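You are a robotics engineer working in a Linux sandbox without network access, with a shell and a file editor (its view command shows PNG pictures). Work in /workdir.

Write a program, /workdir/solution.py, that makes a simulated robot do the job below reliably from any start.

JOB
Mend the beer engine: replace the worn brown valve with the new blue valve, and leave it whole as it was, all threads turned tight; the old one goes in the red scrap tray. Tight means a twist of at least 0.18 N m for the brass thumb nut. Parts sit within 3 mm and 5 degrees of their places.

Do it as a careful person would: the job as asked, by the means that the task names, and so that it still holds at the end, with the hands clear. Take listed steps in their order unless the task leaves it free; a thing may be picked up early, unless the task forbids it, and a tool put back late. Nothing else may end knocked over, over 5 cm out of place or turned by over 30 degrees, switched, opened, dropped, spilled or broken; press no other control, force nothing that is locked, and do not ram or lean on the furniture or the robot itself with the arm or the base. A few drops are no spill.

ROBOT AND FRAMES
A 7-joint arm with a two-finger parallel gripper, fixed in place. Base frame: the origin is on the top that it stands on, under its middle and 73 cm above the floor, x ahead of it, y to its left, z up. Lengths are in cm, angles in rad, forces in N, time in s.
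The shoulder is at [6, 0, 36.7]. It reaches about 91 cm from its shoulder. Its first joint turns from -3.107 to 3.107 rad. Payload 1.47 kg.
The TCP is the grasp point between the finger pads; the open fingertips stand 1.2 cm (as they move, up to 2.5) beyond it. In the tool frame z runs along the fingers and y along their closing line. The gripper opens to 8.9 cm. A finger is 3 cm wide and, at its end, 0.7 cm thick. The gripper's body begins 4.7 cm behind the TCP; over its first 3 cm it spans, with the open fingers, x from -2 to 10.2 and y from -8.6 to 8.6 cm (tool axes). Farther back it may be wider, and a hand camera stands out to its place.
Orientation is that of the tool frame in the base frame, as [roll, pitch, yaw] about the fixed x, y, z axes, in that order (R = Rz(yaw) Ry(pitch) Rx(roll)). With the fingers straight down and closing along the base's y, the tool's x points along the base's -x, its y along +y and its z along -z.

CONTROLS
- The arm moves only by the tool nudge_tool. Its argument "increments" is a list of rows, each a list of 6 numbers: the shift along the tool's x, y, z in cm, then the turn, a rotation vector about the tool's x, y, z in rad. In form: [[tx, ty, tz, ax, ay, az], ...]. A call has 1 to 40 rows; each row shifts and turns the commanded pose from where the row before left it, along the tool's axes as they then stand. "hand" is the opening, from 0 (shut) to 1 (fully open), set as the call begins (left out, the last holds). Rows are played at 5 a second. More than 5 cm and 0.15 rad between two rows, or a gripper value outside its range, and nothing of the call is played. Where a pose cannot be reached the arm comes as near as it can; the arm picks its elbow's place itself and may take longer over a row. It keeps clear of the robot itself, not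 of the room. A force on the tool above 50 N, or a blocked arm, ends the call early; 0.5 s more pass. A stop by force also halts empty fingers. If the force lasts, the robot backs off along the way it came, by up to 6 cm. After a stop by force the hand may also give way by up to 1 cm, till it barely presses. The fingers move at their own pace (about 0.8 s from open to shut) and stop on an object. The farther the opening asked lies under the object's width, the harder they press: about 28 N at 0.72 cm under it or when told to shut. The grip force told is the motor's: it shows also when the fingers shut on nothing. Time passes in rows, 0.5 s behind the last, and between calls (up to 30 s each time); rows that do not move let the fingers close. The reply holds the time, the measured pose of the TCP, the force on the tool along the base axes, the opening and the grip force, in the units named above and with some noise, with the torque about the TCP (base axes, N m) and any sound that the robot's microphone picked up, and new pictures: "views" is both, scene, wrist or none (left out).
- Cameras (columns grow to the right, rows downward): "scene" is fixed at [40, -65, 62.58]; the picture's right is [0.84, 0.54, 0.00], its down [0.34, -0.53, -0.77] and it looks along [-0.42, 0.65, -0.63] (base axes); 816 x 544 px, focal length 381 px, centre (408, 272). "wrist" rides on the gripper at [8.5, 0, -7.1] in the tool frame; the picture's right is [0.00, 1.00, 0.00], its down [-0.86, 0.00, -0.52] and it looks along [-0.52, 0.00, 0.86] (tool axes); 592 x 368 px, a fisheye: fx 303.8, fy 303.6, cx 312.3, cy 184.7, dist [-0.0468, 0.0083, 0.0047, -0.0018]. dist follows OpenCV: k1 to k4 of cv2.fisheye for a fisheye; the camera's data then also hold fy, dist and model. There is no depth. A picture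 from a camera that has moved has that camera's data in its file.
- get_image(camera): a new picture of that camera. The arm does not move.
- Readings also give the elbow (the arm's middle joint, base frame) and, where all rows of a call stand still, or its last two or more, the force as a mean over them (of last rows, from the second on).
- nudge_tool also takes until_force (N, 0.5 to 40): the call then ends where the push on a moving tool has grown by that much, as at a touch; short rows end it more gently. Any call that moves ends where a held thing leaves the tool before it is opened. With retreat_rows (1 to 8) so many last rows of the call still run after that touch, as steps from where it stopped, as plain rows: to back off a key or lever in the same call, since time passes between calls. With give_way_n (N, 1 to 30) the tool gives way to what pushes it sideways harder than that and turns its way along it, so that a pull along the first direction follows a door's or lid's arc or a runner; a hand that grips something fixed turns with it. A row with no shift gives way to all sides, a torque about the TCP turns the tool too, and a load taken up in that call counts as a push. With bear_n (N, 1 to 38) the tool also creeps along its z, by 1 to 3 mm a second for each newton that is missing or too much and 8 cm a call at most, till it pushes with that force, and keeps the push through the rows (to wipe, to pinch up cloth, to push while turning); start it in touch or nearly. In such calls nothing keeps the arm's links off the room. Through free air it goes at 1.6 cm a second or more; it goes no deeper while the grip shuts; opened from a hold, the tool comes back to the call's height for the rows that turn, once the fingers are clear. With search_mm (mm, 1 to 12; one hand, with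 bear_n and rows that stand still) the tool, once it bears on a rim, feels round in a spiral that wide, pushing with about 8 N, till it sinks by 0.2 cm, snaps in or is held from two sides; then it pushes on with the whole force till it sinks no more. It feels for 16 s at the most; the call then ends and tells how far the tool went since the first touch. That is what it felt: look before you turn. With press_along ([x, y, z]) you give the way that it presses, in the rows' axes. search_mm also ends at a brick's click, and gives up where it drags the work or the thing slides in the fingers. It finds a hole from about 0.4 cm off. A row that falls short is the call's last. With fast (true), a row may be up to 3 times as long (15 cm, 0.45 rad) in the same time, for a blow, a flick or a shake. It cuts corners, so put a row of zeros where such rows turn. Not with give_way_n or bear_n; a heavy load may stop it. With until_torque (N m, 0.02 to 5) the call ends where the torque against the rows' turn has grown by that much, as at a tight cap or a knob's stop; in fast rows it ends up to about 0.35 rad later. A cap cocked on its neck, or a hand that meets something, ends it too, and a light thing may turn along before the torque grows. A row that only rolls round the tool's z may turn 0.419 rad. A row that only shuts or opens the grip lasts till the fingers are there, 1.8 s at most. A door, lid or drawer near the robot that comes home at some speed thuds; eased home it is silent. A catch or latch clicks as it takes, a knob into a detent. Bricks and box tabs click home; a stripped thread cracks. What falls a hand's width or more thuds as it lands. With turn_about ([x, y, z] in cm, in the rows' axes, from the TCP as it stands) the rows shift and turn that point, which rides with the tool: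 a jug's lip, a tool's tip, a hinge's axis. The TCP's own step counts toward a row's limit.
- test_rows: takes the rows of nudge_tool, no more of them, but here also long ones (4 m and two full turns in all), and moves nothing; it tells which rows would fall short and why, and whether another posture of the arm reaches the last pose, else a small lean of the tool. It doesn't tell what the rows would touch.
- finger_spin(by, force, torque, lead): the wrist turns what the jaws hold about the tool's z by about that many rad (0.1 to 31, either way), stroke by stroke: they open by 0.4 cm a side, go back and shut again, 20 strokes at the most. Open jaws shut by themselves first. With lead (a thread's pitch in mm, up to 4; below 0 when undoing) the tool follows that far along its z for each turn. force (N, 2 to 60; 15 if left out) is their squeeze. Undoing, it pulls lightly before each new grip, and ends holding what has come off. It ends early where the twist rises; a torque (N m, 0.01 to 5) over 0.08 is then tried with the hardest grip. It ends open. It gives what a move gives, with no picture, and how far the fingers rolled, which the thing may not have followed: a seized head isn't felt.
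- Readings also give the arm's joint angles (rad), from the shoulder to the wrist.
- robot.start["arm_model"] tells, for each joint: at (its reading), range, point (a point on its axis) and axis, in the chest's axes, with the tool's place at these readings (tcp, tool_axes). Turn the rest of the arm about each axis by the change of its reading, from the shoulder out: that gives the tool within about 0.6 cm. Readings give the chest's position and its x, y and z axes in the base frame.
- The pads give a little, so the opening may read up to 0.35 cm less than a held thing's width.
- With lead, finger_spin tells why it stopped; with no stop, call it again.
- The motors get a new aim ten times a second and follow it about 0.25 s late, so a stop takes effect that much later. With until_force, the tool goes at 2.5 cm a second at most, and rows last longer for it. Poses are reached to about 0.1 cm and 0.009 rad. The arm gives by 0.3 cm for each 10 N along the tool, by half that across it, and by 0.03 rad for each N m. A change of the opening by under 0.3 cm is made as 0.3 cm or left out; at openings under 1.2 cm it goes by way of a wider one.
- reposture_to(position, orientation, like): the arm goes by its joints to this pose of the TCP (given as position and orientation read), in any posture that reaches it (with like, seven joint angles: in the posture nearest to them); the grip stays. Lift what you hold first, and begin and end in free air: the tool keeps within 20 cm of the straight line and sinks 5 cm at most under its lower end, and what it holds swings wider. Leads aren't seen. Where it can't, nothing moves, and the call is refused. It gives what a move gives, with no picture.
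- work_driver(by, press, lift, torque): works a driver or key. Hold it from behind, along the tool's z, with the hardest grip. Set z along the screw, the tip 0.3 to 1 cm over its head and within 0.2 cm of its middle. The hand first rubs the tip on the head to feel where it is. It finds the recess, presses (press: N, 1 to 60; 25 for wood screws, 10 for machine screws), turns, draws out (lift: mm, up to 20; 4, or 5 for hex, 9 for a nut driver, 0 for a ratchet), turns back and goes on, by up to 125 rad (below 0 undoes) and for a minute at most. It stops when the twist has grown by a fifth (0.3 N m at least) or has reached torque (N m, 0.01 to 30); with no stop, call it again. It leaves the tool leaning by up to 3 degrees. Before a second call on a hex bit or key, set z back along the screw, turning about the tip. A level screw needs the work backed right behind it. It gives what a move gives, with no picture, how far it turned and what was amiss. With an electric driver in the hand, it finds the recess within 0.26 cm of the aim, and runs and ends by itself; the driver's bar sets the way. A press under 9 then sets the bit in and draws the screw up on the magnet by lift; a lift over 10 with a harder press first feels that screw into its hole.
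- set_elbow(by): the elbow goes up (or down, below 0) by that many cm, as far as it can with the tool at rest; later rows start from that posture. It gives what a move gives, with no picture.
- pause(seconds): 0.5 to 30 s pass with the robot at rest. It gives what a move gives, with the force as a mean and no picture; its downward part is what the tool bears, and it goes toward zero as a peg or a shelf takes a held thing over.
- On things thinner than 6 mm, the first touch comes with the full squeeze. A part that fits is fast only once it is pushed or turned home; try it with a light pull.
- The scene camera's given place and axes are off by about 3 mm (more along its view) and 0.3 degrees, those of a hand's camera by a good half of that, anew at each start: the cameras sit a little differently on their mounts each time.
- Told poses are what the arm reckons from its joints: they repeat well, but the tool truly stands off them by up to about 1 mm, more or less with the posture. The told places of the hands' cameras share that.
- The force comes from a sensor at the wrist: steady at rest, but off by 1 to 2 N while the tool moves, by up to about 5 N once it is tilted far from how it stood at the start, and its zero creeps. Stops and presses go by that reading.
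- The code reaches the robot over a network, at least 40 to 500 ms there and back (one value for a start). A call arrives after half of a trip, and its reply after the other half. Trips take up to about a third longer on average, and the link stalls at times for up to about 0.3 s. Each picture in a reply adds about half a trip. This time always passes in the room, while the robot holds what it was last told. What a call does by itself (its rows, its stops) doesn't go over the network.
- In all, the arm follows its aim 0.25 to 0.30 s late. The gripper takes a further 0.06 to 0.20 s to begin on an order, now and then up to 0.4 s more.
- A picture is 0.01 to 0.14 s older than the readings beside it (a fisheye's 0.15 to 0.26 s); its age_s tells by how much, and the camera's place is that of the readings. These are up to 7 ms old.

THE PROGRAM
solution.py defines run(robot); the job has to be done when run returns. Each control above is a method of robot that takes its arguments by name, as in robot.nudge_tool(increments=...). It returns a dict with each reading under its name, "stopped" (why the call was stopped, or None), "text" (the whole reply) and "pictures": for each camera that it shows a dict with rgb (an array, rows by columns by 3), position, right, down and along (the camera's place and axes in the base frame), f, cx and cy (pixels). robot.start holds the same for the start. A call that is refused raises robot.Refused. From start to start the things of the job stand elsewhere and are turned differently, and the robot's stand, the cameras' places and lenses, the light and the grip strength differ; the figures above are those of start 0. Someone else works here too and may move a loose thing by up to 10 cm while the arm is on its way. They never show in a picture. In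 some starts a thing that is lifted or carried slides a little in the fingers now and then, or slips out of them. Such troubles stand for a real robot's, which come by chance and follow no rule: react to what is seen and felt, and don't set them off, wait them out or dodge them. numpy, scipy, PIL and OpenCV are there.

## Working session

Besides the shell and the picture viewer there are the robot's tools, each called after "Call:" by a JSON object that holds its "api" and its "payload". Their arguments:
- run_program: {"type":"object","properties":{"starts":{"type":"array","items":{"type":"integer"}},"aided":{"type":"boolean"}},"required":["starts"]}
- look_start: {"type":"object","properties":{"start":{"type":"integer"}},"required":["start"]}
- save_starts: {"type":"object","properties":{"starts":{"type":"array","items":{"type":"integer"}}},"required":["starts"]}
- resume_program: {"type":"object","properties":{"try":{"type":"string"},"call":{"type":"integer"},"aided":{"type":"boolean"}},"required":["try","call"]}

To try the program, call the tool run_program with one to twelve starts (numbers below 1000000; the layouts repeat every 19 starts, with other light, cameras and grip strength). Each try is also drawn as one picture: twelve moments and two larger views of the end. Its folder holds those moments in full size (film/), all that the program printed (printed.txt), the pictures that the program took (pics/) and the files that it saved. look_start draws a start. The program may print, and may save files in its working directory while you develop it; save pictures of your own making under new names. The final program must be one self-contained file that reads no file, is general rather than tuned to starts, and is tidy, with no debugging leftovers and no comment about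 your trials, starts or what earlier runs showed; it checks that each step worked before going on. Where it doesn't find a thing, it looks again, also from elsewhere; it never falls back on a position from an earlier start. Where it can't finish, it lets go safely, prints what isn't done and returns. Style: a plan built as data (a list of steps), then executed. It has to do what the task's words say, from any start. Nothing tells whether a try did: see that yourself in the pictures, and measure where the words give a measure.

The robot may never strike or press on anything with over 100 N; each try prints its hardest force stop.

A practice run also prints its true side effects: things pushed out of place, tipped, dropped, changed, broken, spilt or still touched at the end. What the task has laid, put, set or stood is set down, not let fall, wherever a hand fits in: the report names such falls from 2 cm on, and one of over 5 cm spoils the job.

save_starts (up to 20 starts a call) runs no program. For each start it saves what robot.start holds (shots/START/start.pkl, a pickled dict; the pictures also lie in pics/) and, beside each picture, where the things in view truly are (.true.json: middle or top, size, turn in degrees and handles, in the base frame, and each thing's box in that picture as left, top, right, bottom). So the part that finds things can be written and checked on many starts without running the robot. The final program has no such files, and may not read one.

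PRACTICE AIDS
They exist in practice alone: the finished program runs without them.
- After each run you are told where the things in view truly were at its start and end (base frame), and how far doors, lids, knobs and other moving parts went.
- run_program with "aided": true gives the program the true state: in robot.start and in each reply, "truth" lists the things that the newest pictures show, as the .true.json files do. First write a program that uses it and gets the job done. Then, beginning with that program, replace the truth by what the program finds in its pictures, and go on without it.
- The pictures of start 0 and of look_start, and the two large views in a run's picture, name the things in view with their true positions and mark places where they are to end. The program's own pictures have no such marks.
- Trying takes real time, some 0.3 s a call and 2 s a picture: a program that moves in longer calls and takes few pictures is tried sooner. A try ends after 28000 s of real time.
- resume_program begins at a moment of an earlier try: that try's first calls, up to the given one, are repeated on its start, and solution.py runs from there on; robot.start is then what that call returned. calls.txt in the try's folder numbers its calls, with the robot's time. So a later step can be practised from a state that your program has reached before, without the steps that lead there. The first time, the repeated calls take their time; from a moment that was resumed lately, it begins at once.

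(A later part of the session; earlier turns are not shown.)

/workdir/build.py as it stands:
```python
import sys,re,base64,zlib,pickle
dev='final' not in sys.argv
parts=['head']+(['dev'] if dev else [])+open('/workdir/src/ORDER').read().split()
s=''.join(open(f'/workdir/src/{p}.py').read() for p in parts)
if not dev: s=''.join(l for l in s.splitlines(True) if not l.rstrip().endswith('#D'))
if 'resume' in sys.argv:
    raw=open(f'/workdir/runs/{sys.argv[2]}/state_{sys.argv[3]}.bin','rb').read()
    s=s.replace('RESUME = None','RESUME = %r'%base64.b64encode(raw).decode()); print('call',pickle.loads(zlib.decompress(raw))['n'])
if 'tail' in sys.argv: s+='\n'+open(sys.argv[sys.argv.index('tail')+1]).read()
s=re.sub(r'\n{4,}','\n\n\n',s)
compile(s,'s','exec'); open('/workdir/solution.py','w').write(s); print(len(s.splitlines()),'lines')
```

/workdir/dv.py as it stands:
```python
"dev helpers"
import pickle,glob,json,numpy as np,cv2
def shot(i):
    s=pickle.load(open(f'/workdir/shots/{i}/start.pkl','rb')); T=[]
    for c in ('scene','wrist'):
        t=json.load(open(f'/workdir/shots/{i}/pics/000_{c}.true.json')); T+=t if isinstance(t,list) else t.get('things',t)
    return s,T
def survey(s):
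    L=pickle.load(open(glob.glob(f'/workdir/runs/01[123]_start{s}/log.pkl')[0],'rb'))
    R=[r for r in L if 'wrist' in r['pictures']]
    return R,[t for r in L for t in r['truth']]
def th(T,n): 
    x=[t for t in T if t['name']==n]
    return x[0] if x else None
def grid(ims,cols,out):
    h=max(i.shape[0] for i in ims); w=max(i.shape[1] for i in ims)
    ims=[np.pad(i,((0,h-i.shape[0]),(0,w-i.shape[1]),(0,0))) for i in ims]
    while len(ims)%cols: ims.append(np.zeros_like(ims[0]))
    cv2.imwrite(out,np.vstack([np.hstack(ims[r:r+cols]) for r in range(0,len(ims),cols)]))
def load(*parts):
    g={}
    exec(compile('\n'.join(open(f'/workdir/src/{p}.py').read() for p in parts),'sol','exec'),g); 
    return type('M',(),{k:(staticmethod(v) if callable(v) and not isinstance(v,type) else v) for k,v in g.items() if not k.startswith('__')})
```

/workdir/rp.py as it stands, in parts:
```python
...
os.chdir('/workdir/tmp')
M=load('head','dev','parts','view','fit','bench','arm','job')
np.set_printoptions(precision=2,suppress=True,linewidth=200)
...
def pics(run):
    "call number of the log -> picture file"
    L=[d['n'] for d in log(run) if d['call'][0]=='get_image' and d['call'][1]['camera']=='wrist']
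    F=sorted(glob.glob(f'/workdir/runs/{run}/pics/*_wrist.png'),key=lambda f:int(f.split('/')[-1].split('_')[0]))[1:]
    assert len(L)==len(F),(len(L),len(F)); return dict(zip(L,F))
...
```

```bash
cd /workdir && cat src/view.py src/fit.py
```

```text
# ---------------------------------------------------------------- pictures

def sample(image, pixels):
    """Bilinear values of an image at pixel places; zero outside it."""
    flat = pixels.reshape(-1, 2).astype(np.float32)
    count = len(flat)
    flat = np.pad(flat, ((0, -count % 1024), (0, 0))).reshape(-1, 1024, 2)
    values = cv2.remap(image, flat, None, cv2.INTER_LINEAR)
    return values.reshape(-1, *image.shape[2:])[:count].reshape(pixels.shape[:-1] + image.shape[2:])


def blur(image, sigma):
    return cv2.GaussianBlur(image, (0, 0), sigma)


def tint(rgb, colour):
    """How strongly pixels show a colour, from 0 to 1, whatever their brightness."""
    r, g, b = np.moveaxis(rgb, -1, 0)
    top = np.maximum(np.maximum(r, g), b) + 0.04
    if colour == "brass":
        value = (np.minimum(r, g) - b - 0.7 * np.maximum(0.72 * r - g, 0) - 2 * np.maximum(g - 1.05 * r, 0)) / top * 2.2
    elif colour == "brown":
        value = np.minimum(2.0 * (r - b), 12.0 * (g - 0.85 * b - 0.15 * r)) / top
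    elif colour == "blue":
        value = ((b - r) / top - 0.2) * 3.0 * (b > g)
    else:
        value = ((r - g) / top - 0.3) * 4.0 * (g - b < 0.35 * (r - b))
    return np.clip(value, 0, 1).astype(np.float32)


class View:
    """A picture and its camera. `mount` is the camera's shift and turn off its told place, in its own axes."""

    def __init__(self, picture, mount=None):
        self.picture = picture
        self.rgb = picture["rgb"].astype(np.float32) / 255
        self.remount(np.zeros(6) if mount is None else mount)
        self.soft, self._edges = blur(self.rgb, 0.6), {}
        self.white = np.maximum(self.rgb.max((0, 1)), 0.8)

    def remount(self, mount):
        told = np.array([self.picture[name] for name in ("right", "down", "along")], float)
        self.mount = mount
        self.eye = np.array(self.picture["position"], float) + mount[:3] @ told
        self.axes = turn(mount[3:]).T @ told

    def project(self, points):
        lens = self.picture
        x, y, z = np.moveaxis((points - self.eye) @ self.axes.T, -1, 0)
        if "dist" in lens:
            off = np.maximum(np.hypot(x, y), 1e-9)
            angle = np.minimum(np.arctan2(off, z), 1.4)
            scale = angle * np.polyval([*lens["dist"][::-1], 1.0], angle * angle) / off
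        else:
            scale = 1 / np.maximum(z, 1e-3)
        return np.stack([lens["cx"] + lens["f"] * x * scale,
                         lens["cy"] + lens.get("fy", lens["f"]) * y * scale], -1)

    def inside(self, pixels, border=3):
        rows, columns = self.rgb.shape[:2]
        u, v = pixels[..., 0], pixels[..., 1]
        shown = (u > border) & (u < columns - 1 - border) & (v > border) & (v < rows - 1 - border)
        if "dist" in self.picture:
            shown &= np.hypot(u - self.picture["cx"], v - self.picture["cy"]) < 0.95 * self.picture["f"]
        return shown

    def colours(self, points):
        return sample(self.rgb, self.project(points))

    def scale(self, point):
        """Pixels per cm at a point."""
        return self.picture["f"] / np.linalg.norm(point - self.eye)

    @cached_property
    def burnt(self):
        """One where the picture is burnt out to white, else zero."""
        return cv2.erode((self.soft > 0.97 * self.white).all(-1).astype(np.float32), np.ones((3, 3)))

    @cached_property
    def greenness(self):
        """The same view in grey, bright where it is greener than usual."""
        r, g, b = np.moveaxis(np.log(blur(self.rgb, 1.6) + 0.02), -1, 0)
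        green = g - (r + b) / 2
        grey = 255 * np.clip(0.3 + 6 * (green - np.median(green)), 0.1, 0.7)
        return View({**self.picture, "rgb": np.dstack([grey] * 3)}, self.mount)

    def edges(self, grain):
        """For each pixel the edge's direction, as a doubled angle, with a length that levels off at 1."""
        if grain not in self._edges:
            soft = blur(np.sqrt(self.rgb + 0.01), grain)
            gx, gy = (cv2.Sobel(soft, cv2.CV_32F, dx, 1 - dx) / 8 for dx in (1, 0))
            xx, yy, xy = (gx * gx).mean(-1), (gy * gy).mean(-1), (gx * gy).mean(-1)
            floor = max((0.006 / grain) ** 2, 4 * float(np.median(xx + yy)))
            self._edges[grain] = np.stack([xx - yy, 2 * xy], -1) / (xx + yy + floor)[..., None]
        return self._edges[grain]


def engine_guesses(views, centre, half, count=3):
    """Likely places of the engine, best first, as (place, yaw): two brass spots with the dark gland between."""
    step = 0.33
    points = lattice(centre, half, step, NUT_TOP - 0.5)
    best, turns = np.zeros(points.shape[:2]), np.zeros(points.shape[:2])
    for view in views:
        pixels = view.project(points)
        rgb = sample(blur(view.rgb, 0.7), pixels)
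        brass = tint(rgb, "brass")
        spots = np.sqrt(np.clip(blur(brass, 0.6 / step) - blur(brass, 2.0 / step), 0, 1)) * view.inside(pixels)
        light = np.log(rgb.mean(-1) + 0.03)
        dark = np.clip(blur(light, 2.0 / step) - blur(light, 0.7 / step), 0, 0.3)
        for yaw in np.arange(0, np.pi, np.pi / 36):
            arm = heading(yaw)[:2] * ROD_X / step
            ends = [ndimage.shift(spots, side * arm, order=1) for side in (1, -1)]
            score = np.minimum(*ends) * (0.15 + dark) * np.clip(1 - 1.5 * spots, 0, 1)
            turns[score > best] = yaw
            best = np.maximum(best, score)
    guesses = []
    for _ in range(count):
        cell = np.unravel_index(np.argmax(best), best.shape)
        guesses.append((at_height(points[cell], 0), turns[cell]))
        best[np.linalg.norm(points - points[cell], axis=-1) < 6] = 0
    return guesses


# ---------------------------------------------------------------- finding parts by their outlines
# A pose is [x, y, z of the foot, yaw, lean about x, lean about y].

def pose_at(place, z, yaw=0.0):
    return np.array([place[0], place[1], z, yaw, 0.0, 0.0])


def axes_of(pose):
    return turn([pose[4], pose[5], 0]) @ turn([0, 0, pose[3]])


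def pose_of(place, axes):
    lean = heading(bearing(axes[:, 2]) + np.pi / 2) * np.arccos(np.clip(axes[2, 2], -1, 1))
    return np.array([*place, bearing((turn(-lean) @ axes)[:, 0]), *lean[:2]])


def stands(pose):
    return np.hypot(*pose[4:]) < 0.25


def placed(points, pose):
    return points @ axes_of(pose).T + pose[:3]


def middle(kind, pose):
    return placed(kind.height / 2 * UP, pose)


def within(kind, points, depth):
    """Which points, in a part's own axes, lie at least so deep inside it."""
    x, y, z = np.moveaxis(points, -1, 0)
    inside = [(np.hypot(x, y) < radius - depth) & (z > low + depth) & (z < high - depth)
              for radius, low, high in kind.body]
    if kind.slab:
        length, width, top = np.subtract(kind.slab, depth)
        inside.append((np.abs(x) < length) & (np.abs(y) < width) & (z > depth) & (z < top))
    return np.any(inside, axis=0)


def is_patch(kind, pose):
    return kind.clear and abs(axes_of(pose)[2, 2]) < 0.75


def outline(kind, pose, eye, rim_only=False):
    """Points on the part's visible edges and the edges' directions, in the part's own axes."""
    eye = (eye - pose[:3]) @ axes_of(pose)
    points, along = [], []

    def line(start, end, count):
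        points.append(np.linspace(start, end, count))
        along.append(np.tile(unit(np.subtract(end, start)), (count, 1)))

    for x, radius, z in kind.rings:
        angles = np.linspace(0, 2 * np.pi, 24 if radius < 0.7 else 48, endpoint=False)
        points.append(radius * heading(angles) + [x, 0, z])
        along.append(heading(angles + np.pi / 2))
    for radius, low, high in kind.flanks:
        half_seen = np.arccos(min(radius / max(np.hypot(*eye[:2]), 1e-6), 1))
        for side in (1, -1):
            foot = radius * heading(bearing(eye) + side * half_seen)
            line(foot + low * UP, foot + high * UP, int(3 * (high - low)) + 2)
    if kind.slab:
        x, y, z = kind.slab * np.array([1, 1, eye[2] > 0])
        for side in (1, -1):
            line([0.3 - x, side * y, z], [x - 0.3, side * y, z], 30)
            line([side * x, 0.3 - y, z], [side * x, y - 0.3, z], 16)
    points, along = np.concatenate(points), np.concatenate(along)
    steps = np.outer([1, -1] if rim_only else [1], np.geomspace(0.15, 6, 9)).reshape(-1, 1)
    seen = ~within(kind, points[:, None] + unit(eye - points)[:, None] * steps, 0.03).any(1)
    return points[seen], along[seen]


def edge_normals(view, points, along):
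    pixels = view.project(points)
    tangents = unit(view.project(points + 0.02 * along) - pixels)
    return pixels, np.stack([-tangents[..., 1], tangents[..., 0]], -1)


def painted(view, colour, points):
    """How strongly the picture shows a colour at points; brass may glare white."""
    rgb = view.colours(points)
    return np.maximum(tint(rgb, colour), 0.5 * (rgb > 0.93 * view.white)[..., :2].all(-1) * (colour == "brass"))


def patch_likeness(view, kind, pose, shifts, grain):
    """For each shift of a clear part's pose, how much of its rim is greener within than without."""
    centre, view = middle(kind, pose), view.greenness
    rim = placed(outline(kind, pose, view.eye, rim_only=True)[0][::3], pose) - centre
    inner, outer = (view.project(centre + shifts[:, None] + (1 + 0.06 * side * (1 + grain)) * rim) for side in (-1, 1))
    step = sample(view.soft, inner)[..., 0] - sample(view.soft, outer)[..., 0]
    return 0.8 * (np.clip(10 * step, -0.5, 1) * view.inside(outer)).mean(1)


def likeness(view, kind, pose, shifts=np.zeros((1, 3)), grain=1):
    """For each shift of the pose, how much of the part's outline and colour the picture shows there: 0 to 1."""
    if is_patch(kind, pose):
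        return patch_likeness(view, kind, pose, shifts, grain)
    points, along = outline(kind, pose, view.eye)
    if not kind.more_rings and kind.body:
        _, spread = np.unique(view.project(placed(points, pose)) // (3 * grain), axis=0, return_index=True)
        points, along = points[spread], along[spread]
    pixels, normals = edge_normals(view, placed(points, pose) + shifts[:, None], along @ axes_of(pose).T)
    edges = sample(view.edges(grain), pixels)
    nx, ny = normals[..., 0], normals[..., 1]
    agree = (edges[..., 0] * (nx * nx - ny * ny) + edges[..., 1] * 2 * nx * ny) * view.inside(pixels)
    score = np.maximum(agree, -0.3).mean(1)
    if kind.paint:
        colour, radius, z = kind.paint
        if not stands(pose):
            radius, z = 0.4 * kind.radius, kind.height * (1 + axes_of(pose)[2, 2]) / 2
        band = placed(radius * heading(np.arange(12) * np.pi / 6) + z * UP, pose)
        score *= np.clip(0.3 + 1.4 * painted(view, colour, band + shifts[:, None]).mean(1), 0, 1)
    if kind.clear and not kind.more_rings:
        score = 0.6 * score + 0.5 * patch_likeness(view, kind, pose, shifts, grain)
    return score


def edge_misses(view, kind, pose, reach, free):
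    """For the outline's points: pixels to the nearest edge, its strength, and how the pose's free numbers move them."""
    view = view.greenness if is_patch(kind, pose) else view
    points, along = outline(kind, pose, view.eye, is_patch(kind, pose))
    pixels, normals = edge_normals(view, placed(points, pose), along @ axes_of(pose).T)
    offsets = np.arange(-reach - 1, reach + 1.01, 0.25)
    profile = sample(view.soft, pixels[:, None] + offsets[:, None] * normals[:, None])
    slope = np.linalg.norm(ndimage.gaussian_filter1d(profile, 2.0, axis=1, order=1, mode="nearest"), axis=-1)
    inner = slope[:, 1:-1]
    crest = (inner >= slope[:, :-2]) & (inner > slope[:, 2:]) & (np.abs(offsets[1:-1]) <= reach)
    merit = crest * inner * np.exp(-0.5 * (offsets[1:-1] / reach) ** 2)
    rows, k = np.arange(len(points)), merit.argmax(1) + 1
    before, peak, after = slope[rows, k - 1], slope[rows, k], slope[rows, k + 1]
    found = offsets[k] + 0.125 * (before - after) / np.minimum(before - 2 * peak + after, -1e-9)
    seen = (merit.max(1) > 0) & view.inside(pixels)
    effect = [((view.project(placed(points, pose + nudge)) - pixels) * normals).sum(1) * 1e3
              for nudge in 1e-3 * np.eye(6)[free]]
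    return np.where(seen, found, 0), seen * peak ** 2 / (peak ** 2 + 0.004 ** 2), np.stack(effect, 1)


def refine(views, kind, pose, slack, reaches=(4.0, 3.0, 2.0, 1.5, 1.5)):
    """Fits the outline to the pictures' edges. `slack` is how far each of the pose's numbers may be off."""
    start, pose, slack = pose, pose.copy(), np.asarray(slack, float)
    free = np.flatnonzero(slack)
    for reach in reaches:
        misses = [edge_misses(view, kind, pose, reach, free) for view in views]
        found, strength, effect = map(np.concatenate, zip(*misses))
        prior, step = np.diag(slack[free] ** -2.0), np.zeros(len(free))
        for _ in range(6):
            weight = strength / (1 + ((found - effect @ step) / (0.4 * reach)) ** 2) ** 2
            step = np.linalg.solve(effect.T @ (effect * weight[:, None]) + prior,
                                   effect.T @ (weight * found) + prior @ (start - pose)[free])
        pose[free] += step
    return pose


def batches(points):
    return np.array_split(points, len(points) // 3000 + 1)


def locate(view, kind, pose, half):
    """The best place of a standing part within `half` of a pose, and its likeness."""
    step = 1.5 / view.scale(pose[:3] + kind.height * UP)
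    shifts = lattice([0, 0], half, step).reshape(-1, 3)
    scores = np.concatenate([likeness(view, kind, pose, some) for some in batches(shifts)])
    pose = pose + np.r_[shifts[scores.argmax()], 0, 0, 0]
    pose = refine([view], kind, pose, [0.5, 0.5, 0, 0.2 if kind.slab else 0, 0, 0])
    return pose, float(likeness(view, kind, pose)[0])


def confirm(view, kind, pose, half, least):
    """The pose of a part that should stand near a pose, or None if it is not there.

    A pale part cannot show where the picture is burnt out, so that much less of its outline is asked for."""
    burnt = sample(view.burnt, view.project(placed(outline(kind, pose, view.eye)[0], pose)))
    shown = 1.0 if kind.paint else 1.0 - burnt.mean()
    found, score = locate(view, kind, pose, half)
    note('see', kind.height, found, score, 'shown', float(shown), 'moved', (found - pose)[:2])  #D
    if shown < 0.3:
        return pose
    return found if score > least * shown else None


def locate_turned(view, kind, pose, half):
    """Like `locate`, for a part that may also have been turned."""
    if not kind.slab:
        return locate(view, kind, pose, half)
    turned = [pose + [0, 0, 0, yaw, 0, 0] for yaw in np.arange(-np.pi / 2, np.pi / 2, np.pi / 36)]
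    shifts = lattice([0, 0], half, max(half / 8, 0.15)).reshape(-1, 3)
    return locate(view, kind, max(turned, key=lambda each: likeness(view, kind, each, shifts).max()), half)


def sightings(view, kind, centre, half):
    """Where the picture shows a standing thing of a coloured kind: (pose, likeness) for each patch of its colour."""
    colour, _, z = kind.paint
    step = kind.radius / 5
    points = lattice(centre, half, step, z)
    shown = blur(tint(view.colours(points), colour), 3.0)
    peaks = np.argwhere((shown == ndimage.maximum_filter(shown, 11)) & (shown > 0.2))
    peaks = sorted(map(tuple, peaks), key=lambda cell: -shown[cell])[:6]
    return [locate_turned(view, kind, pose_at(points[cell], 0), max(kind.radius * 0.7, 2.0)) for cell in peaks]


def resting(kind, place, axes):
    """The pose of a part that rests on a place with its middle over it."""
    pose = pose_of(np.zeros(3), axes)
    pose[:3] = place - at_height(middle(kind, pose), placed(shape(kind), pose)[:, 2].min())
    return pose


def attitudes(kind):
    """The axes of a part in all the ways in which it can come to rest."""
    for tip in kind.rests:
        lying = np.sin(tip) > 0.1
        count = int(5 * kind.size * (np.sin(tip) if lying else 0.6 * bool(kind.slab))) + 1
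        for yaw in np.linspace(0, 2 * np.pi if lying else np.pi, count, endpoint=False):
            yield turn(yaw * UP) @ turn([0, tip, 0])


def fallen_poses(views, kind, places, credit):
    """Likely (likeness, pose) of a part that has come to rest in some way on one of the places."""
    def agreed(pose, *args):
        return [0.25, 0.4, 0.35] @ np.sort([likeness(view, kind.whole, pose, *args) for view in views], 0)[-3:]

    guesses, centre = [], places.mean(0)
    for pose in (resting(kind, centre, axes) for axes in attitudes(kind)):
        scores = np.concatenate([agreed(pose, some - centre, 2) for some in batches(places)])
        for _ in range(4):
            best = scores.argmax()
            guess = pose + np.r_[places[best] - centre, 0, 0, 0]
            guesses.append((scores[best] * credit(guess), guess))
            scores[np.linalg.norm(places - places[best], axis=1) < 1.5] = -1
    poses = [refine(views, kind.whole, pose, [1, 1, 1, 0.3 * bool(kind.slab), 0.3, 0.3], (7, 5, 4, 3, 2, 1.5))
             for _, pose in sorted(guesses, key=lambda guess: -guess[0])[:40]]
    return [(float(agreed(pose)[0]) * credit(pose), pose) for pose in poses]


def calibrate(close, far, nuts):
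    """From views of the two nuts on the engine: the camera's mount and the nuts' places."""
    marks = []
    for view, noise in [(view, 0.3) for view in close] + [(view, 0.8) for view in far]:
        for which, nut in enumerate(nuts):
            pose, score = locate(view, NUT, pose_at(nut, NUT.home), 0.9)
            if score > 0.35:
                marks.append((view, noise, which, view.project(at_height(pose, NUT_TOP))))
    if len(marks) < 8:
        raise Trouble("the nuts cannot be made out from enough sides")

    def misses(x):
        for view in close + far:
            view.remount(x[:6])
        pixels = [(view.project(at_height(x[6 + 2 * which:], x[10])) - pixel) / noise
                  for view, noise, which, pixel in marks]
        return np.r_[np.ravel(pixels), x[:3] / 0.3, x[3:6] / 0.005, (x[10] - NUT_TOP) / 0.03,
                     (apart(x[6:8], x[8:10]) - 2 * ROD_X) / 0.01]

    guess = np.r_[np.zeros(6), nuts[0][:2], nuts[1][:2], NUT_TOP]
    fit = least_squares(misses, guess, x_scale=[1, 1, 1, 0.02, 0.02, 0.02, 1, 1, 1, 1, 1], loss="soft_l1").x
    note('calib', len(marks), np.sqrt(np.mean(misses(fit) ** 2)), fit[10])  #D
    misses(fit)
    return fit[:6], (fit[6:8], fit[8:10])
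```

```bash
cd /workdir && sed -i "s/'arm','job')/'arm','route','job')/" rp.py && for s in 0 2 6 8; do mkdir -p keep/067_start$s; cp -r runs/067_start$s/pics runs/067_start$s/log.* keep/067_start$s/; done; cat > t40.py <<'E'
from rp import *
rows=[]
for run,a,b in (('067_start2',208,228),('067_start6',524,535),('067_start0',743,753)):
    P=pics(run); fs=[f for n,f in P.items() if a<=n<=b][-3:]
    rows.append(np.hstack([cv2.imread(f) for f in fs]))
cv2.imwrite('m.png',np.vstack(rows))
E
python3 t40.py
```

```text
Traceback (most recent call last):
  File "/workdir/t40.py", line 4, in <module>
    P=pics(run); fs=[f for n,f in P.items() if a<=n<=b][-3:]
  File "/workdir/rp.py", line 20, in pics
    assert len(L)==len(F),(len(L),len(F)); return dict(zip(L,F))
           ^^^^^^^^^^^^^^
AssertionError: (193, 199)
```

View /workdir/tmp/m.png

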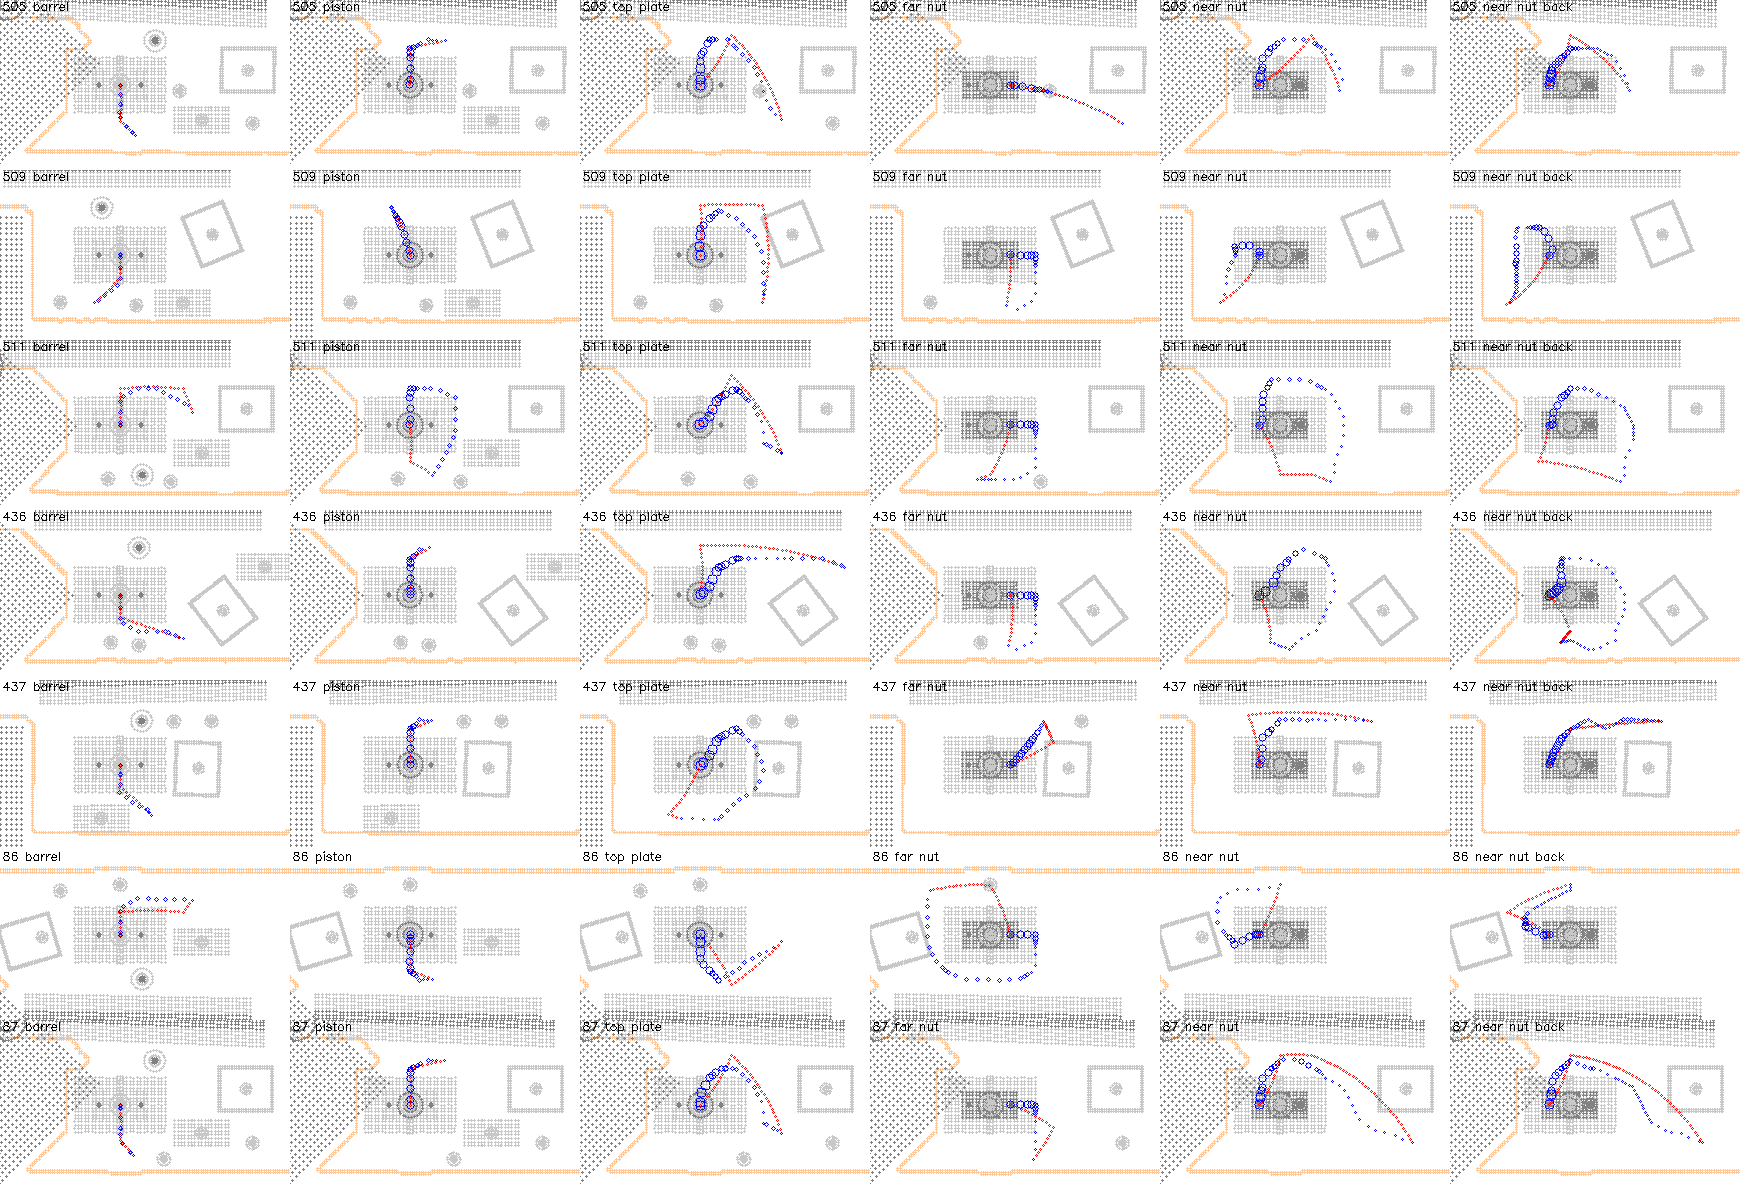

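```bash
cd /workdir && rm -rf keep/067_* && python3 build.py && python3 -c "import ast;ast.parse(open('solution.py').read())" && rm -rf tmp/src_068 && cp -r src tmp/src_068 && df -h /workdir | tail -1
```

```text
2158 lines
/dev/vda        252G  4.8G   77G   6% /
```

Call:
{"api": "run_program", "payload": {"starts": [505,509,511,301,303,304,305,306,307,308,309,310], "aided": true}}

```text
start 505: the program ran to its end; ended at 1397 s after 1023 calls; force stops 0; side effects: none; picture: runs/068_start505/film.png
truly, at the start (base frame, cm): blue valve middle [26.9, 36.6, 1.2], turned 77.0 degrees; clear barrel middle [20.7, 21.7, 6.2], turned 45.0 degrees; piston middle [20.7, 21.7, 8.7], turned 45.0 degrees; top plate middle [20.7, 21.7, 11.4], turned 45.0 degrees; brass thumb nut middle [17.5, 18.5, 12.1], turned 45.0 degrees; brass thumb nut middle [24.0, 25.0, 12.1], turned 45.0 degrees; scrap tray top [38.0, 44.0, 0.4], turned 45.0 degrees; leaflet middle [8.5, 42.6, 13.3], turned 44.0 degrees; red scrap tray middle [38.0, 44.0, 1.4], turned 45.0 degrees
truly, at the end (base frame, cm): clear barrel middle [20.7, 21.7, 6.2], turned 45.0 degrees; piston middle [20.7, 21.7, 8.7], turned -60.0 degrees; top plate middle [20.8, 21.7, 11.4], turned 45.0 degrees; brass thumb nut middle [17.5, 18.5, 12.2], turned 99.0 degrees; brass thumb nut middle [24.0, 25.0, 12.2], turned 126.0 degrees; worn brown valve middle [38.4, 44.2, 1.6], turned 31.0 degrees; scrap tray top [38.0, 44.0, 0.4], turned 45.0 degrees; leaflet middle [8.5, 42.6, 13.3], turned 44.0 degrees; red scrap tray middle [38.0, 44.0, 1.4], turned 45.0 degrees
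Trying again: the piston slipped out of the fingers.
The beer engine is mended.

start 509: the program ran to its end; ended at 1432 s after 1012 calls; force stops 0; side effects: none; picture: runs/068_start509/film.png
truly, at the start (base frame, cm): blue valve middle [14.5, -43.0, 1.2], turned 42.0 degrees; clear barrel middle [5.7, -35.0, 6.2], turned -90.0 degrees; piston middle [5.7, -35.0, 8.7], turned -90.0 degrees; top plate middle [5.7, -35.0, 11.4], turned -90.0 degrees; brass thumb nut middle [5.7, -30.4, 12.1], turned -90.0 degrees; brass thumb nut middle [5.7, -39.6, 12.1], turned -90.0 degrees; scrap tray top [10.2, -55.2, 0.4], turned 22.0 degrees; leaflet middle [30.0, -34.5, 13.3], turned -89.0 degrees
truly, at the end (base frame, cm): clear barrel middle [5.7, -35.1, 6.2], turned -90.0 degrees; piston middle [5.7, -35.1, 8.7], turned -90.0 degrees; top plate middle [5.7, -35.1, 11.4], turned -90.0 degrees; brass thumb nut middle [5.7, -30.4, 12.2], turned -26.0 degrees; brass thumb nut middle [5.7, -39.6, 12.2], turned 170.0 degrees; worn brown valve middle [10.4, -55.5, 1.6], turned -81.0 degrees; scrap tray top [10.2, -55.2, 0.4], turned 22.0 degrees; leaflet middle [30.0, -34.5, 13.3], turned -89.0 degrees; red scrap tray middle [10.2, -55.2, 1.4], turned 22.0 degrees
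truly, parts that move: orange gas valve turns from 0 (shut) to 90 (open) degrees: 0 at the start, 0 to 0 on the way, 0 at the end
Trying again: the far nut slipped out of the fingers.
The beer engine is mended.

start 511: the program ran to its end; ended at 1399 s after 956 calls; force stops 0; side effects: none; picture: runs/068_start511/film.png
truly, at the start (base frame, cm): blue valve middle [14.3, 34.4, 1.2], turned 29.0 degrees; clear barrel middle [20.7, 28.8, 6.2], turned 45.0 degrees; piston middle [20.7, 28.8, 8.7], turned 45.0 degrees; top plate middle [20.7, 28.8, 11.4], turned 45.0 degrees; brass thumb nut middle [17.5, 25.5, 12.1], turned 45.0 degrees; brass thumb nut middle [24.0, 32.0, 12.1], turned 45.0 degrees; scrap tray top [38.0, 51.1, 0.4], turned 45.0 degrees; leaflet middle [4.5, 43.7, 13.3], turned 46.0 degrees; red scrap tray middle [38.0, 51.1, 1.4], turned 45.0 degrees
truly, at the end (base frame, cm): clear barrel middle [20.8, 28.8, 6.2], turned 45.0 degrees; piston middle [20.7, 28.8, 8.7], turned 45.0 degrees; top plate middle [20.7, 28.7, 11.4], turned 45.0 degrees; brass thumb nut middle [17.5, 25.5, 12.2], turned 76.0 degrees; brass thumb nut middle [24.0, 32.0, 12.2], turned 130.0 degrees; worn brown valve middle [38.2, 51.0, 1.6], turned 31.0 degrees; scrap tray top [38.0, 51.1, 0.4], turned 45.0 degrees; leaflet middle [4.5, 43.7, 13.3], turned 46.0 degrees; red scrap tray middle [38.0, 51.1, 1.4], turned 45.0 degrees
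The beer engine is mended.

start 301: the program ran to its end; ended at 1708 s after 998 calls; force stops 0; side effects: none; picture: runs/068_start301/film.png
truly, at the start (base frame, cm): blue valve middle [33.6, 35.1, 1.2], turned 108.0 degrees; clear barrel middle [20.7, 28.8, 6.2], turned 45.0 degrees; piston middle [20.7, 28.8, 8.7], turned 45.0 degrees; top plate middle [20.7, 28.8, 11.4], turned 45.0 degrees; brass thumb nut middle [17.5, 25.5, 12.1], turned 45.0 degrees; brass thumb nut middle [24.0, 32.0, 12.1], turned 45.0 degrees; scrap tray top [38.7, 46.5, 0.4], turned -106.0 degrees
truly, at the end (base frame, cm): clear barrel middle [20.8, 28.8, 6.2], turned 45.0 degrees; piston middle [20.8, 28.7, 8.7], turned 43.0 degrees; top plate middle [20.7, 28.8, 11.4], turned 45.0 degrees; brass thumb nut middle [17.5, 25.5, 12.2], turned 49.0 degrees; brass thumb nut middle [24.0, 32.0, 12.2], turned -164.0 degrees; worn brown valve middle [38.7, 46.7, 1.6], turned 60.0 degrees; scrap tray top [38.7, 46.5, 0.4], turned -106.0 degrees; leaflet middle [5.2, 43.8, 13.3], turned 49.0 degrees; red scrap tray middle [38.7, 46.5, 1.4], turned -106.0 degrees
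Trying again: the far nut slipped out of the fingers.
Trying again: the top plate slipped out of the fingers.
The beer engine is mended.

start 303: the program ran to its end; ended at 1472 s after 1006 calls; force stops 0; side effects: none; picture: runs/068_start303/film.png
truly, at the start (base frame, cm): blue valve middle [39.8, -28.0, 1.2], turned -70.0 degrees; clear barrel middle [21.7, -20.7, 6.2], turned -45.0 degrees; piston middle [21.7, -20.7, 8.7], turned -45.0 degrees; top plate middle [21.7, -20.7, 11.4], turned -45.0 degrees; brass thumb nut middle [18.5, -17.5, 12.1], turned -45.0 degrees; brass thumb nut middle [25.0, -24.0, 12.1], turned -45.0 degrees; scrap tray top [35.6, -39.4, 0.4], turned 83.0 degrees; leaflet middle [42.5, -8.1, 13.3], turned -44.0 degrees; red scrap tray middle [35.6, -39.4, 1.4], turned 83.0 degrees
truly, at the end (base frame, cm): clear barrel middle [21.8, -20.8, 6.2], turned -15.0 degrees; piston middle [21.8, -20.7, 8.7], turned -45.0 degrees; top plate middle [21.7, -20.7, 11.4], turned -45.0 degrees; brass thumb nut middle [18.5, -17.5, 12.2], turned 110.0 degrees; brass thumb nut middle [25.0, -24.0, 12.2], turned 40.0 degrees; worn brown valve middle [35.7, -39.4, 1.6], turned -21.0 degrees; scrap tray top [35.6, -39.4, 0.4], turned 83.0 degrees; leaflet middle [42.5, -8.1, 13.3], turned -44.0 degrees; red scrap tray middle [35.6, -39.4, 1.4], turned 83.0 degrees
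Trying again: the engine is not to be seen.
The beer engine is mended.

start 304: the program ran to its end; ended at 1452 s after 1028 calls; force stops 1, the hardest at 54 N; side effects: none; picture: runs/068_start304/film.png
truly, at the start (base frame, cm): blue valve middle [4.4, -20.5, 1.2], turned -26.0 degrees; clear barrel middle [5.7, -35.0, 6.2], turned -90.0 degrees; piston middle [5.7, -35.0, 8.7], turned -90.0 degrees; top plate middle [5.7, -35.0, 11.4], turned -90.0 degrees; brass thumb nut middle [5.7, -30.4, 12.1], turned -90.0 degrees; brass thumb nut middle [5.7, -39.6, 12.1], turned -90.0 degrees; scrap tray top [4.9, -52.2, 0.4], turned -2.0 degrees
truly, at the end (base frame, cm): clear barrel middle [5.8, -35.0, 6.2], turned -90.0 degrees; piston middle [5.8, -34.9, 8.7], turned -90.0 degrees; top plate middle [5.7, -35.0, 11.4], turned -90.0 degrees; brass thumb nut middle [5.7, -30.4, 12.2], turned -26.0 degrees; brass thumb nut middle [5.7, -39.6, 12.2], turned 5.0 degrees; worn brown valve middle [4.9, -52.1, 1.6], turned -106.0 degrees; scrap tray top [4.9, -52.2, 0.4], turned -2.0 degrees; leaflet middle [29.4, -42.2, 13.3], turned -88.0 degrees; red scrap tray middle [4.9, -52.2, 1.4], turned -2.0 degrees
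Trying again: the far nut slipped out of the fingers.
The beer engine is mended.

start 305: the program ran to its end; ended at 1657 s after 1082 calls; force stops 0; side effects: none; picture: runs/068_start305/film.png
truly, at the start (base frame, cm): blue valve middle [36.8, 30.3, 1.2], turned 14.0 degrees; clear barrel middle [20.7, 28.8, 6.2], turned 45.0 degrees; piston middle [20.7, 28.8, 8.7], turned 45.0 degrees; top plate middle [20.7, 28.8, 11.4], turned 45.0 degrees; brass thumb nut middle [17.5, 25.5, 12.1], turned 45.0 degrees; brass thumb nut middle [24.0, 32.0, 12.1], turned 45.0 degrees; scrap tray top [37.4, 43.6, 0.4], turned -25.0 degrees; leaflet middle [8.1, 47.6, 13.3], turned 52.0 degrees; red scrap tray middle [37.4, 43.6, 1.4], turned -25.0 degrees
truly, at the end (base frame, cm): clear barrel middle [20.8, 28.8, 6.2], turned 29.0 degrees; piston middle [20.8, 28.8, 8.7], turned 45.0 degrees; top plate middle [20.8, 28.8, 11.4], turned 45.0 degrees; brass thumb nut middle [17.5, 25.5, 12.2], turned -161.0 degrees; brass thumb nut middle [24.0, 32.0, 12.2], turned 115.0 degrees; worn brown valve middle [37.5, 43.6, 1.6], turned 51.0 degrees; scrap tray top [37.4, 43.6, 0.4], turned -25.0 degrees; leaflet middle [8.1, 47.6, 13.3], turned 52.0 degrees; red scrap tray middle [37.4, 43.6, 1.4], turned -25.0 degrees
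Trying again: the near nut slipped out of the fingers.
Trying again: the new valve slipped out of the fingers.
The beer engine is mended.

start 306: the program ran to its end; ended at 1470 s after 680 calls; force stops 0; side effects: none; picture: runs/068_start306/film.png
truly, at the start (base frame, cm): blue valve middle [38.4, -16.0, 1.2], turned -164.0 degrees; clear barrel middle [28.8, -20.7, 6.2], turned -45.0 degrees; piston middle [28.8, -20.7, 8.7], turned -45.0 degrees; top plate middle [28.8, -20.7, 11.4], turned -45.0 degrees; brass thumb nut middle [25.5, -17.5, 12.1], turned -45.0 degrees; brass thumb nut middle [32.0, -24.0, 12.1], turned -45.0 degrees; scrap tray top [51.1, -38.0, 0.4], turned -45.0 degrees; leaflet middle [41.4, 0.0, 13.3], turned -45.0 degrees; red scrap tray middle [51.1, -38.0, 1.4], turned -45.0 degrees
truly, at the end (base frame, cm): clear barrel middle [28.8, -20.7, 6.2], turned -45.0 degrees; piston middle [28.8, -20.7, 8.7], turned -45.0 degrees; top plate middle [28.9, -20.7, 11.4], turned -45.0 degrees; brass thumb nut middle [21.0, -28.7, 0.8], turned -28.0 degrees; brass thumb nut middle [45.6, -23.7, 0.8], turned -57.0 degrees; worn brown valve middle [51.1, -38.1, 1.6], turned -59.0 degrees; scrap tray top [51.1, -38.0, 0.4], turned -45.0 degrees
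Trying again: the top plate slipped out of the fingers.
Trying again: the arm cannot get across.
Trying again: the arm cannot get across.
Trying again: the arm cannot get across.
Stopped: the arm cannot get across. Not done: fit_plate top plate; run_on far nut; run_on near nut; tighten near nut; tighten far nut; tighten near nut; withdraw

start 307: the program ran to its end; ended at 1286 s after 908 calls; force stops 0; side effects: none; picture: runs/068_start307/film.png
truly, at the start (base frame, cm): blue valve middle [28.9, -22.7, 1.2], turned 151.0 degrees; clear barrel middle [24.3, -35.0, 6.2], turned 90.0 degrees; piston middle [24.3, -35.0, 8.7], turned 90.0 degrees; top plate middle [24.3, -35.0, 11.4], turned 90.0 degrees; brass thumb nut middle [24.3, -39.6, 12.1], turned 90.0 degrees; brass thumb nut middle [24.3, -30.4, 12.1], turned 90.0 degrees; scrap tray top [22.9, -12.0, 0.4], turned 146.0 degrees; leaflet middle [2.4, -39.9, 13.3], turned 94.0 degrees; red scrap tray middle [22.9, -12.0, 1.4], turned 146.0 degrees
truly, at the end (base frame, cm): clear barrel middle [24.3, -35.0, 6.2], turned 90.0 degrees; piston middle [24.3, -35.1, 8.7], turned 90.0 degrees; top plate middle [24.3, -35.1, 11.4], turned 89.0 degrees; brass thumb nut middle [24.3, -39.6, 12.2], turned 79.0 degrees; brass thumb nut middle [24.3, -30.4, 12.2], turned 108.0 degrees; worn brown valve middle [25.4, -13.7, 1.6], turned 132.0 degrees; scrap tray top [22.9, -12.0, 0.4], turned 146.0 degrees; leaflet middle [2.4, -39.9, 13.3], turned 94.0 degrees; red scrap tray middle [22.9, -12.0, 1.4], turned 146.0 degrees
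truly, parts that move: orange gas valve turns from 0 (shut) to 90 (open) degrees: 0 at the start, 0 to 0 on the way, 0 at the end
The beer engine is mended.

start 308: the program ran to its end; ended at 1712 s after 1311 calls; force stops 0; side effects: none; picture: runs/068_start308/film.png
truly, at the start (base frame, cm): blue valve middle [51.0, 2.3, 1.2], turned -24.0 degrees; clear barrel middle [35.0, 5.7, 6.2], turned 0.0 degrees; piston middle [35.0, 5.7, 8.7], turned 0.0 degrees; top plate middle [35.0, 5.7, 11.4], turned 0.0 degrees; brass thumb nut middle [30.4, 5.7, 12.1], turned 0.0 degrees; brass thumb nut middle [39.6, 5.7, 12.1], turned 0.0 degrees; scrap tray top [63.0, 9.2, 0.4], turned 0.0 degrees; leaflet middle [41.8, 30.6, 13.3], turned -1.0 degrees; red scrap tray middle [63.0, 9.2, 1.4], turned 0.0 degrees
truly, at the end (base frame, cm): clear barrel middle [35.0, 5.7, 6.2], turned -47.0 degrees; piston middle [35.0, 5.7, 8.7], turned 0.0 degrees; top plate middle [35.1, 5.6, 11.4], turned 0.0 degrees; brass thumb nut middle [30.4, 5.7, 12.2], turned 53.0 degrees; brass thumb nut middle [39.6, 5.7, 12.2], turned 78.0 degrees; worn brown valve middle [63.0, 9.2, 1.6], turned -14.0 degrees; scrap tray top [63.0, 9.2, 0.4], turned 0.0 degrees; leaflet middle [41.8, 30.6, 13.3], turned -1.0 degrees; red scrap tray middle [63.0, 9.2, 1.4], turned 0.0 degrees
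Trying again: the barrel slipped out of the fingers.
Trying again: the piston does not go in.
The beer engine is mended.

start 309: the program ran to its end; ended at 1398 s after 965 calls; force stops 0; side effects: none; picture: runs/068_start309/film.png
truly, at the start (base frame, cm): blue valve middle [50.7, -2.3, 1.2], turned -97.0 degrees; clear barrel middle [30.0, 5.7, 6.2], turned 0.0 degrees; piston middle [30.0, 5.7, 8.7], turned 0.0 degrees; top plate middle [30.0, 5.7, 11.4], turned 0.0 degrees; brass thumb nut middle [25.4, 5.7, 12.1], turned 0.0 degrees; brass thumb nut middle [34.6, 5.7, 12.1], turned 0.0 degrees; scrap tray top [55.3, 9.7, 0.4], turned -17.0 degrees; leaflet middle [35.2, 27.9, 13.3], turned 1.0 degrees; red scrap tray middle [55.3, 9.7, 1.4], turned -17.0 degrees
truly, at the end (base frame, cm): clear barrel middle [30.0, 5.7, 6.2], turned -47.0 degrees; piston middle [30.0, 5.7, 8.7], turned 0.0 degrees; top plate middle [30.0, 5.7, 11.4], turned 0.0 degrees; brass thumb nut middle [25.4, 5.7, 12.2], turned 102.0 degrees; brass thumb nut middle [34.6, 5.7, 12.2], turned 62.0 degrees; worn brown valve middle [55.3, 9.8, 1.6], turned -31.0 degrees; scrap tray top [55.3, 9.7, 0.4], turned -17.0 degrees; leaflet middle [35.2, 27.9, 13.3], turned 1.0 degrees; red scrap tray middle [55.3, 9.7, 1.4], turned -17.0 degrees
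The beer engine is mended.

start 310: the program ran to its end; ended at 1425 s after 948 calls; force stops 0; side effects: none; picture: runs/068_start310/film.png
truly, at the start (base frame, cm): blue valve middle [42.4, -30.8, 1.2], turned 2.0 degrees; clear barrel middle [28.8, -20.7, 6.2], turned -45.0 degrees; piston middle [28.8, -20.7, 8.7], turned -45.0 degrees; top plate middle [28.8, -20.7, 11.4], turned -45.0 degrees; brass thumb nut middle [25.5, -17.5, 12.1], turned -45.0 degrees; brass thumb nut middle [32.0, -24.0, 12.1], turned -45.0 degrees; scrap tray top [51.1, -38.0, 0.4], turned -45.0 degrees; leaflet middle [39.4, -1.6, 13.3], turned -54.0 degrees; red scrap tray middle [51.1, -38.0, 1.4], turned -45.0 degrees
truly, at the end (base frame, cm): clear barrel middle [28.8, -20.8, 6.2], turned -45.0 degrees; piston middle [28.9, -20.7, 8.7], turned -45.0 degrees; top plate middle [28.8, -20.8, 11.4], turned -45.0 degrees; brass thumb nut middle [25.5, -17.5, 12.2], turned 11.0 degrees; brass thumb nut middle [32.0, -24.0, 12.2], turned 34.0 degrees; worn brown valve middle [51.2, -38.0, 1.6], turned -59.0 degrees; scrap tray top [51.1, -38.0, 0.4], turned -45.0 degrees; leaflet middle [39.4, -1.6, 13.3], turned -54.0 degrees; red scrap tray middle [51.1, -38.0, 1.4], turned -45.0 degrees
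The beer engine is mended.
```

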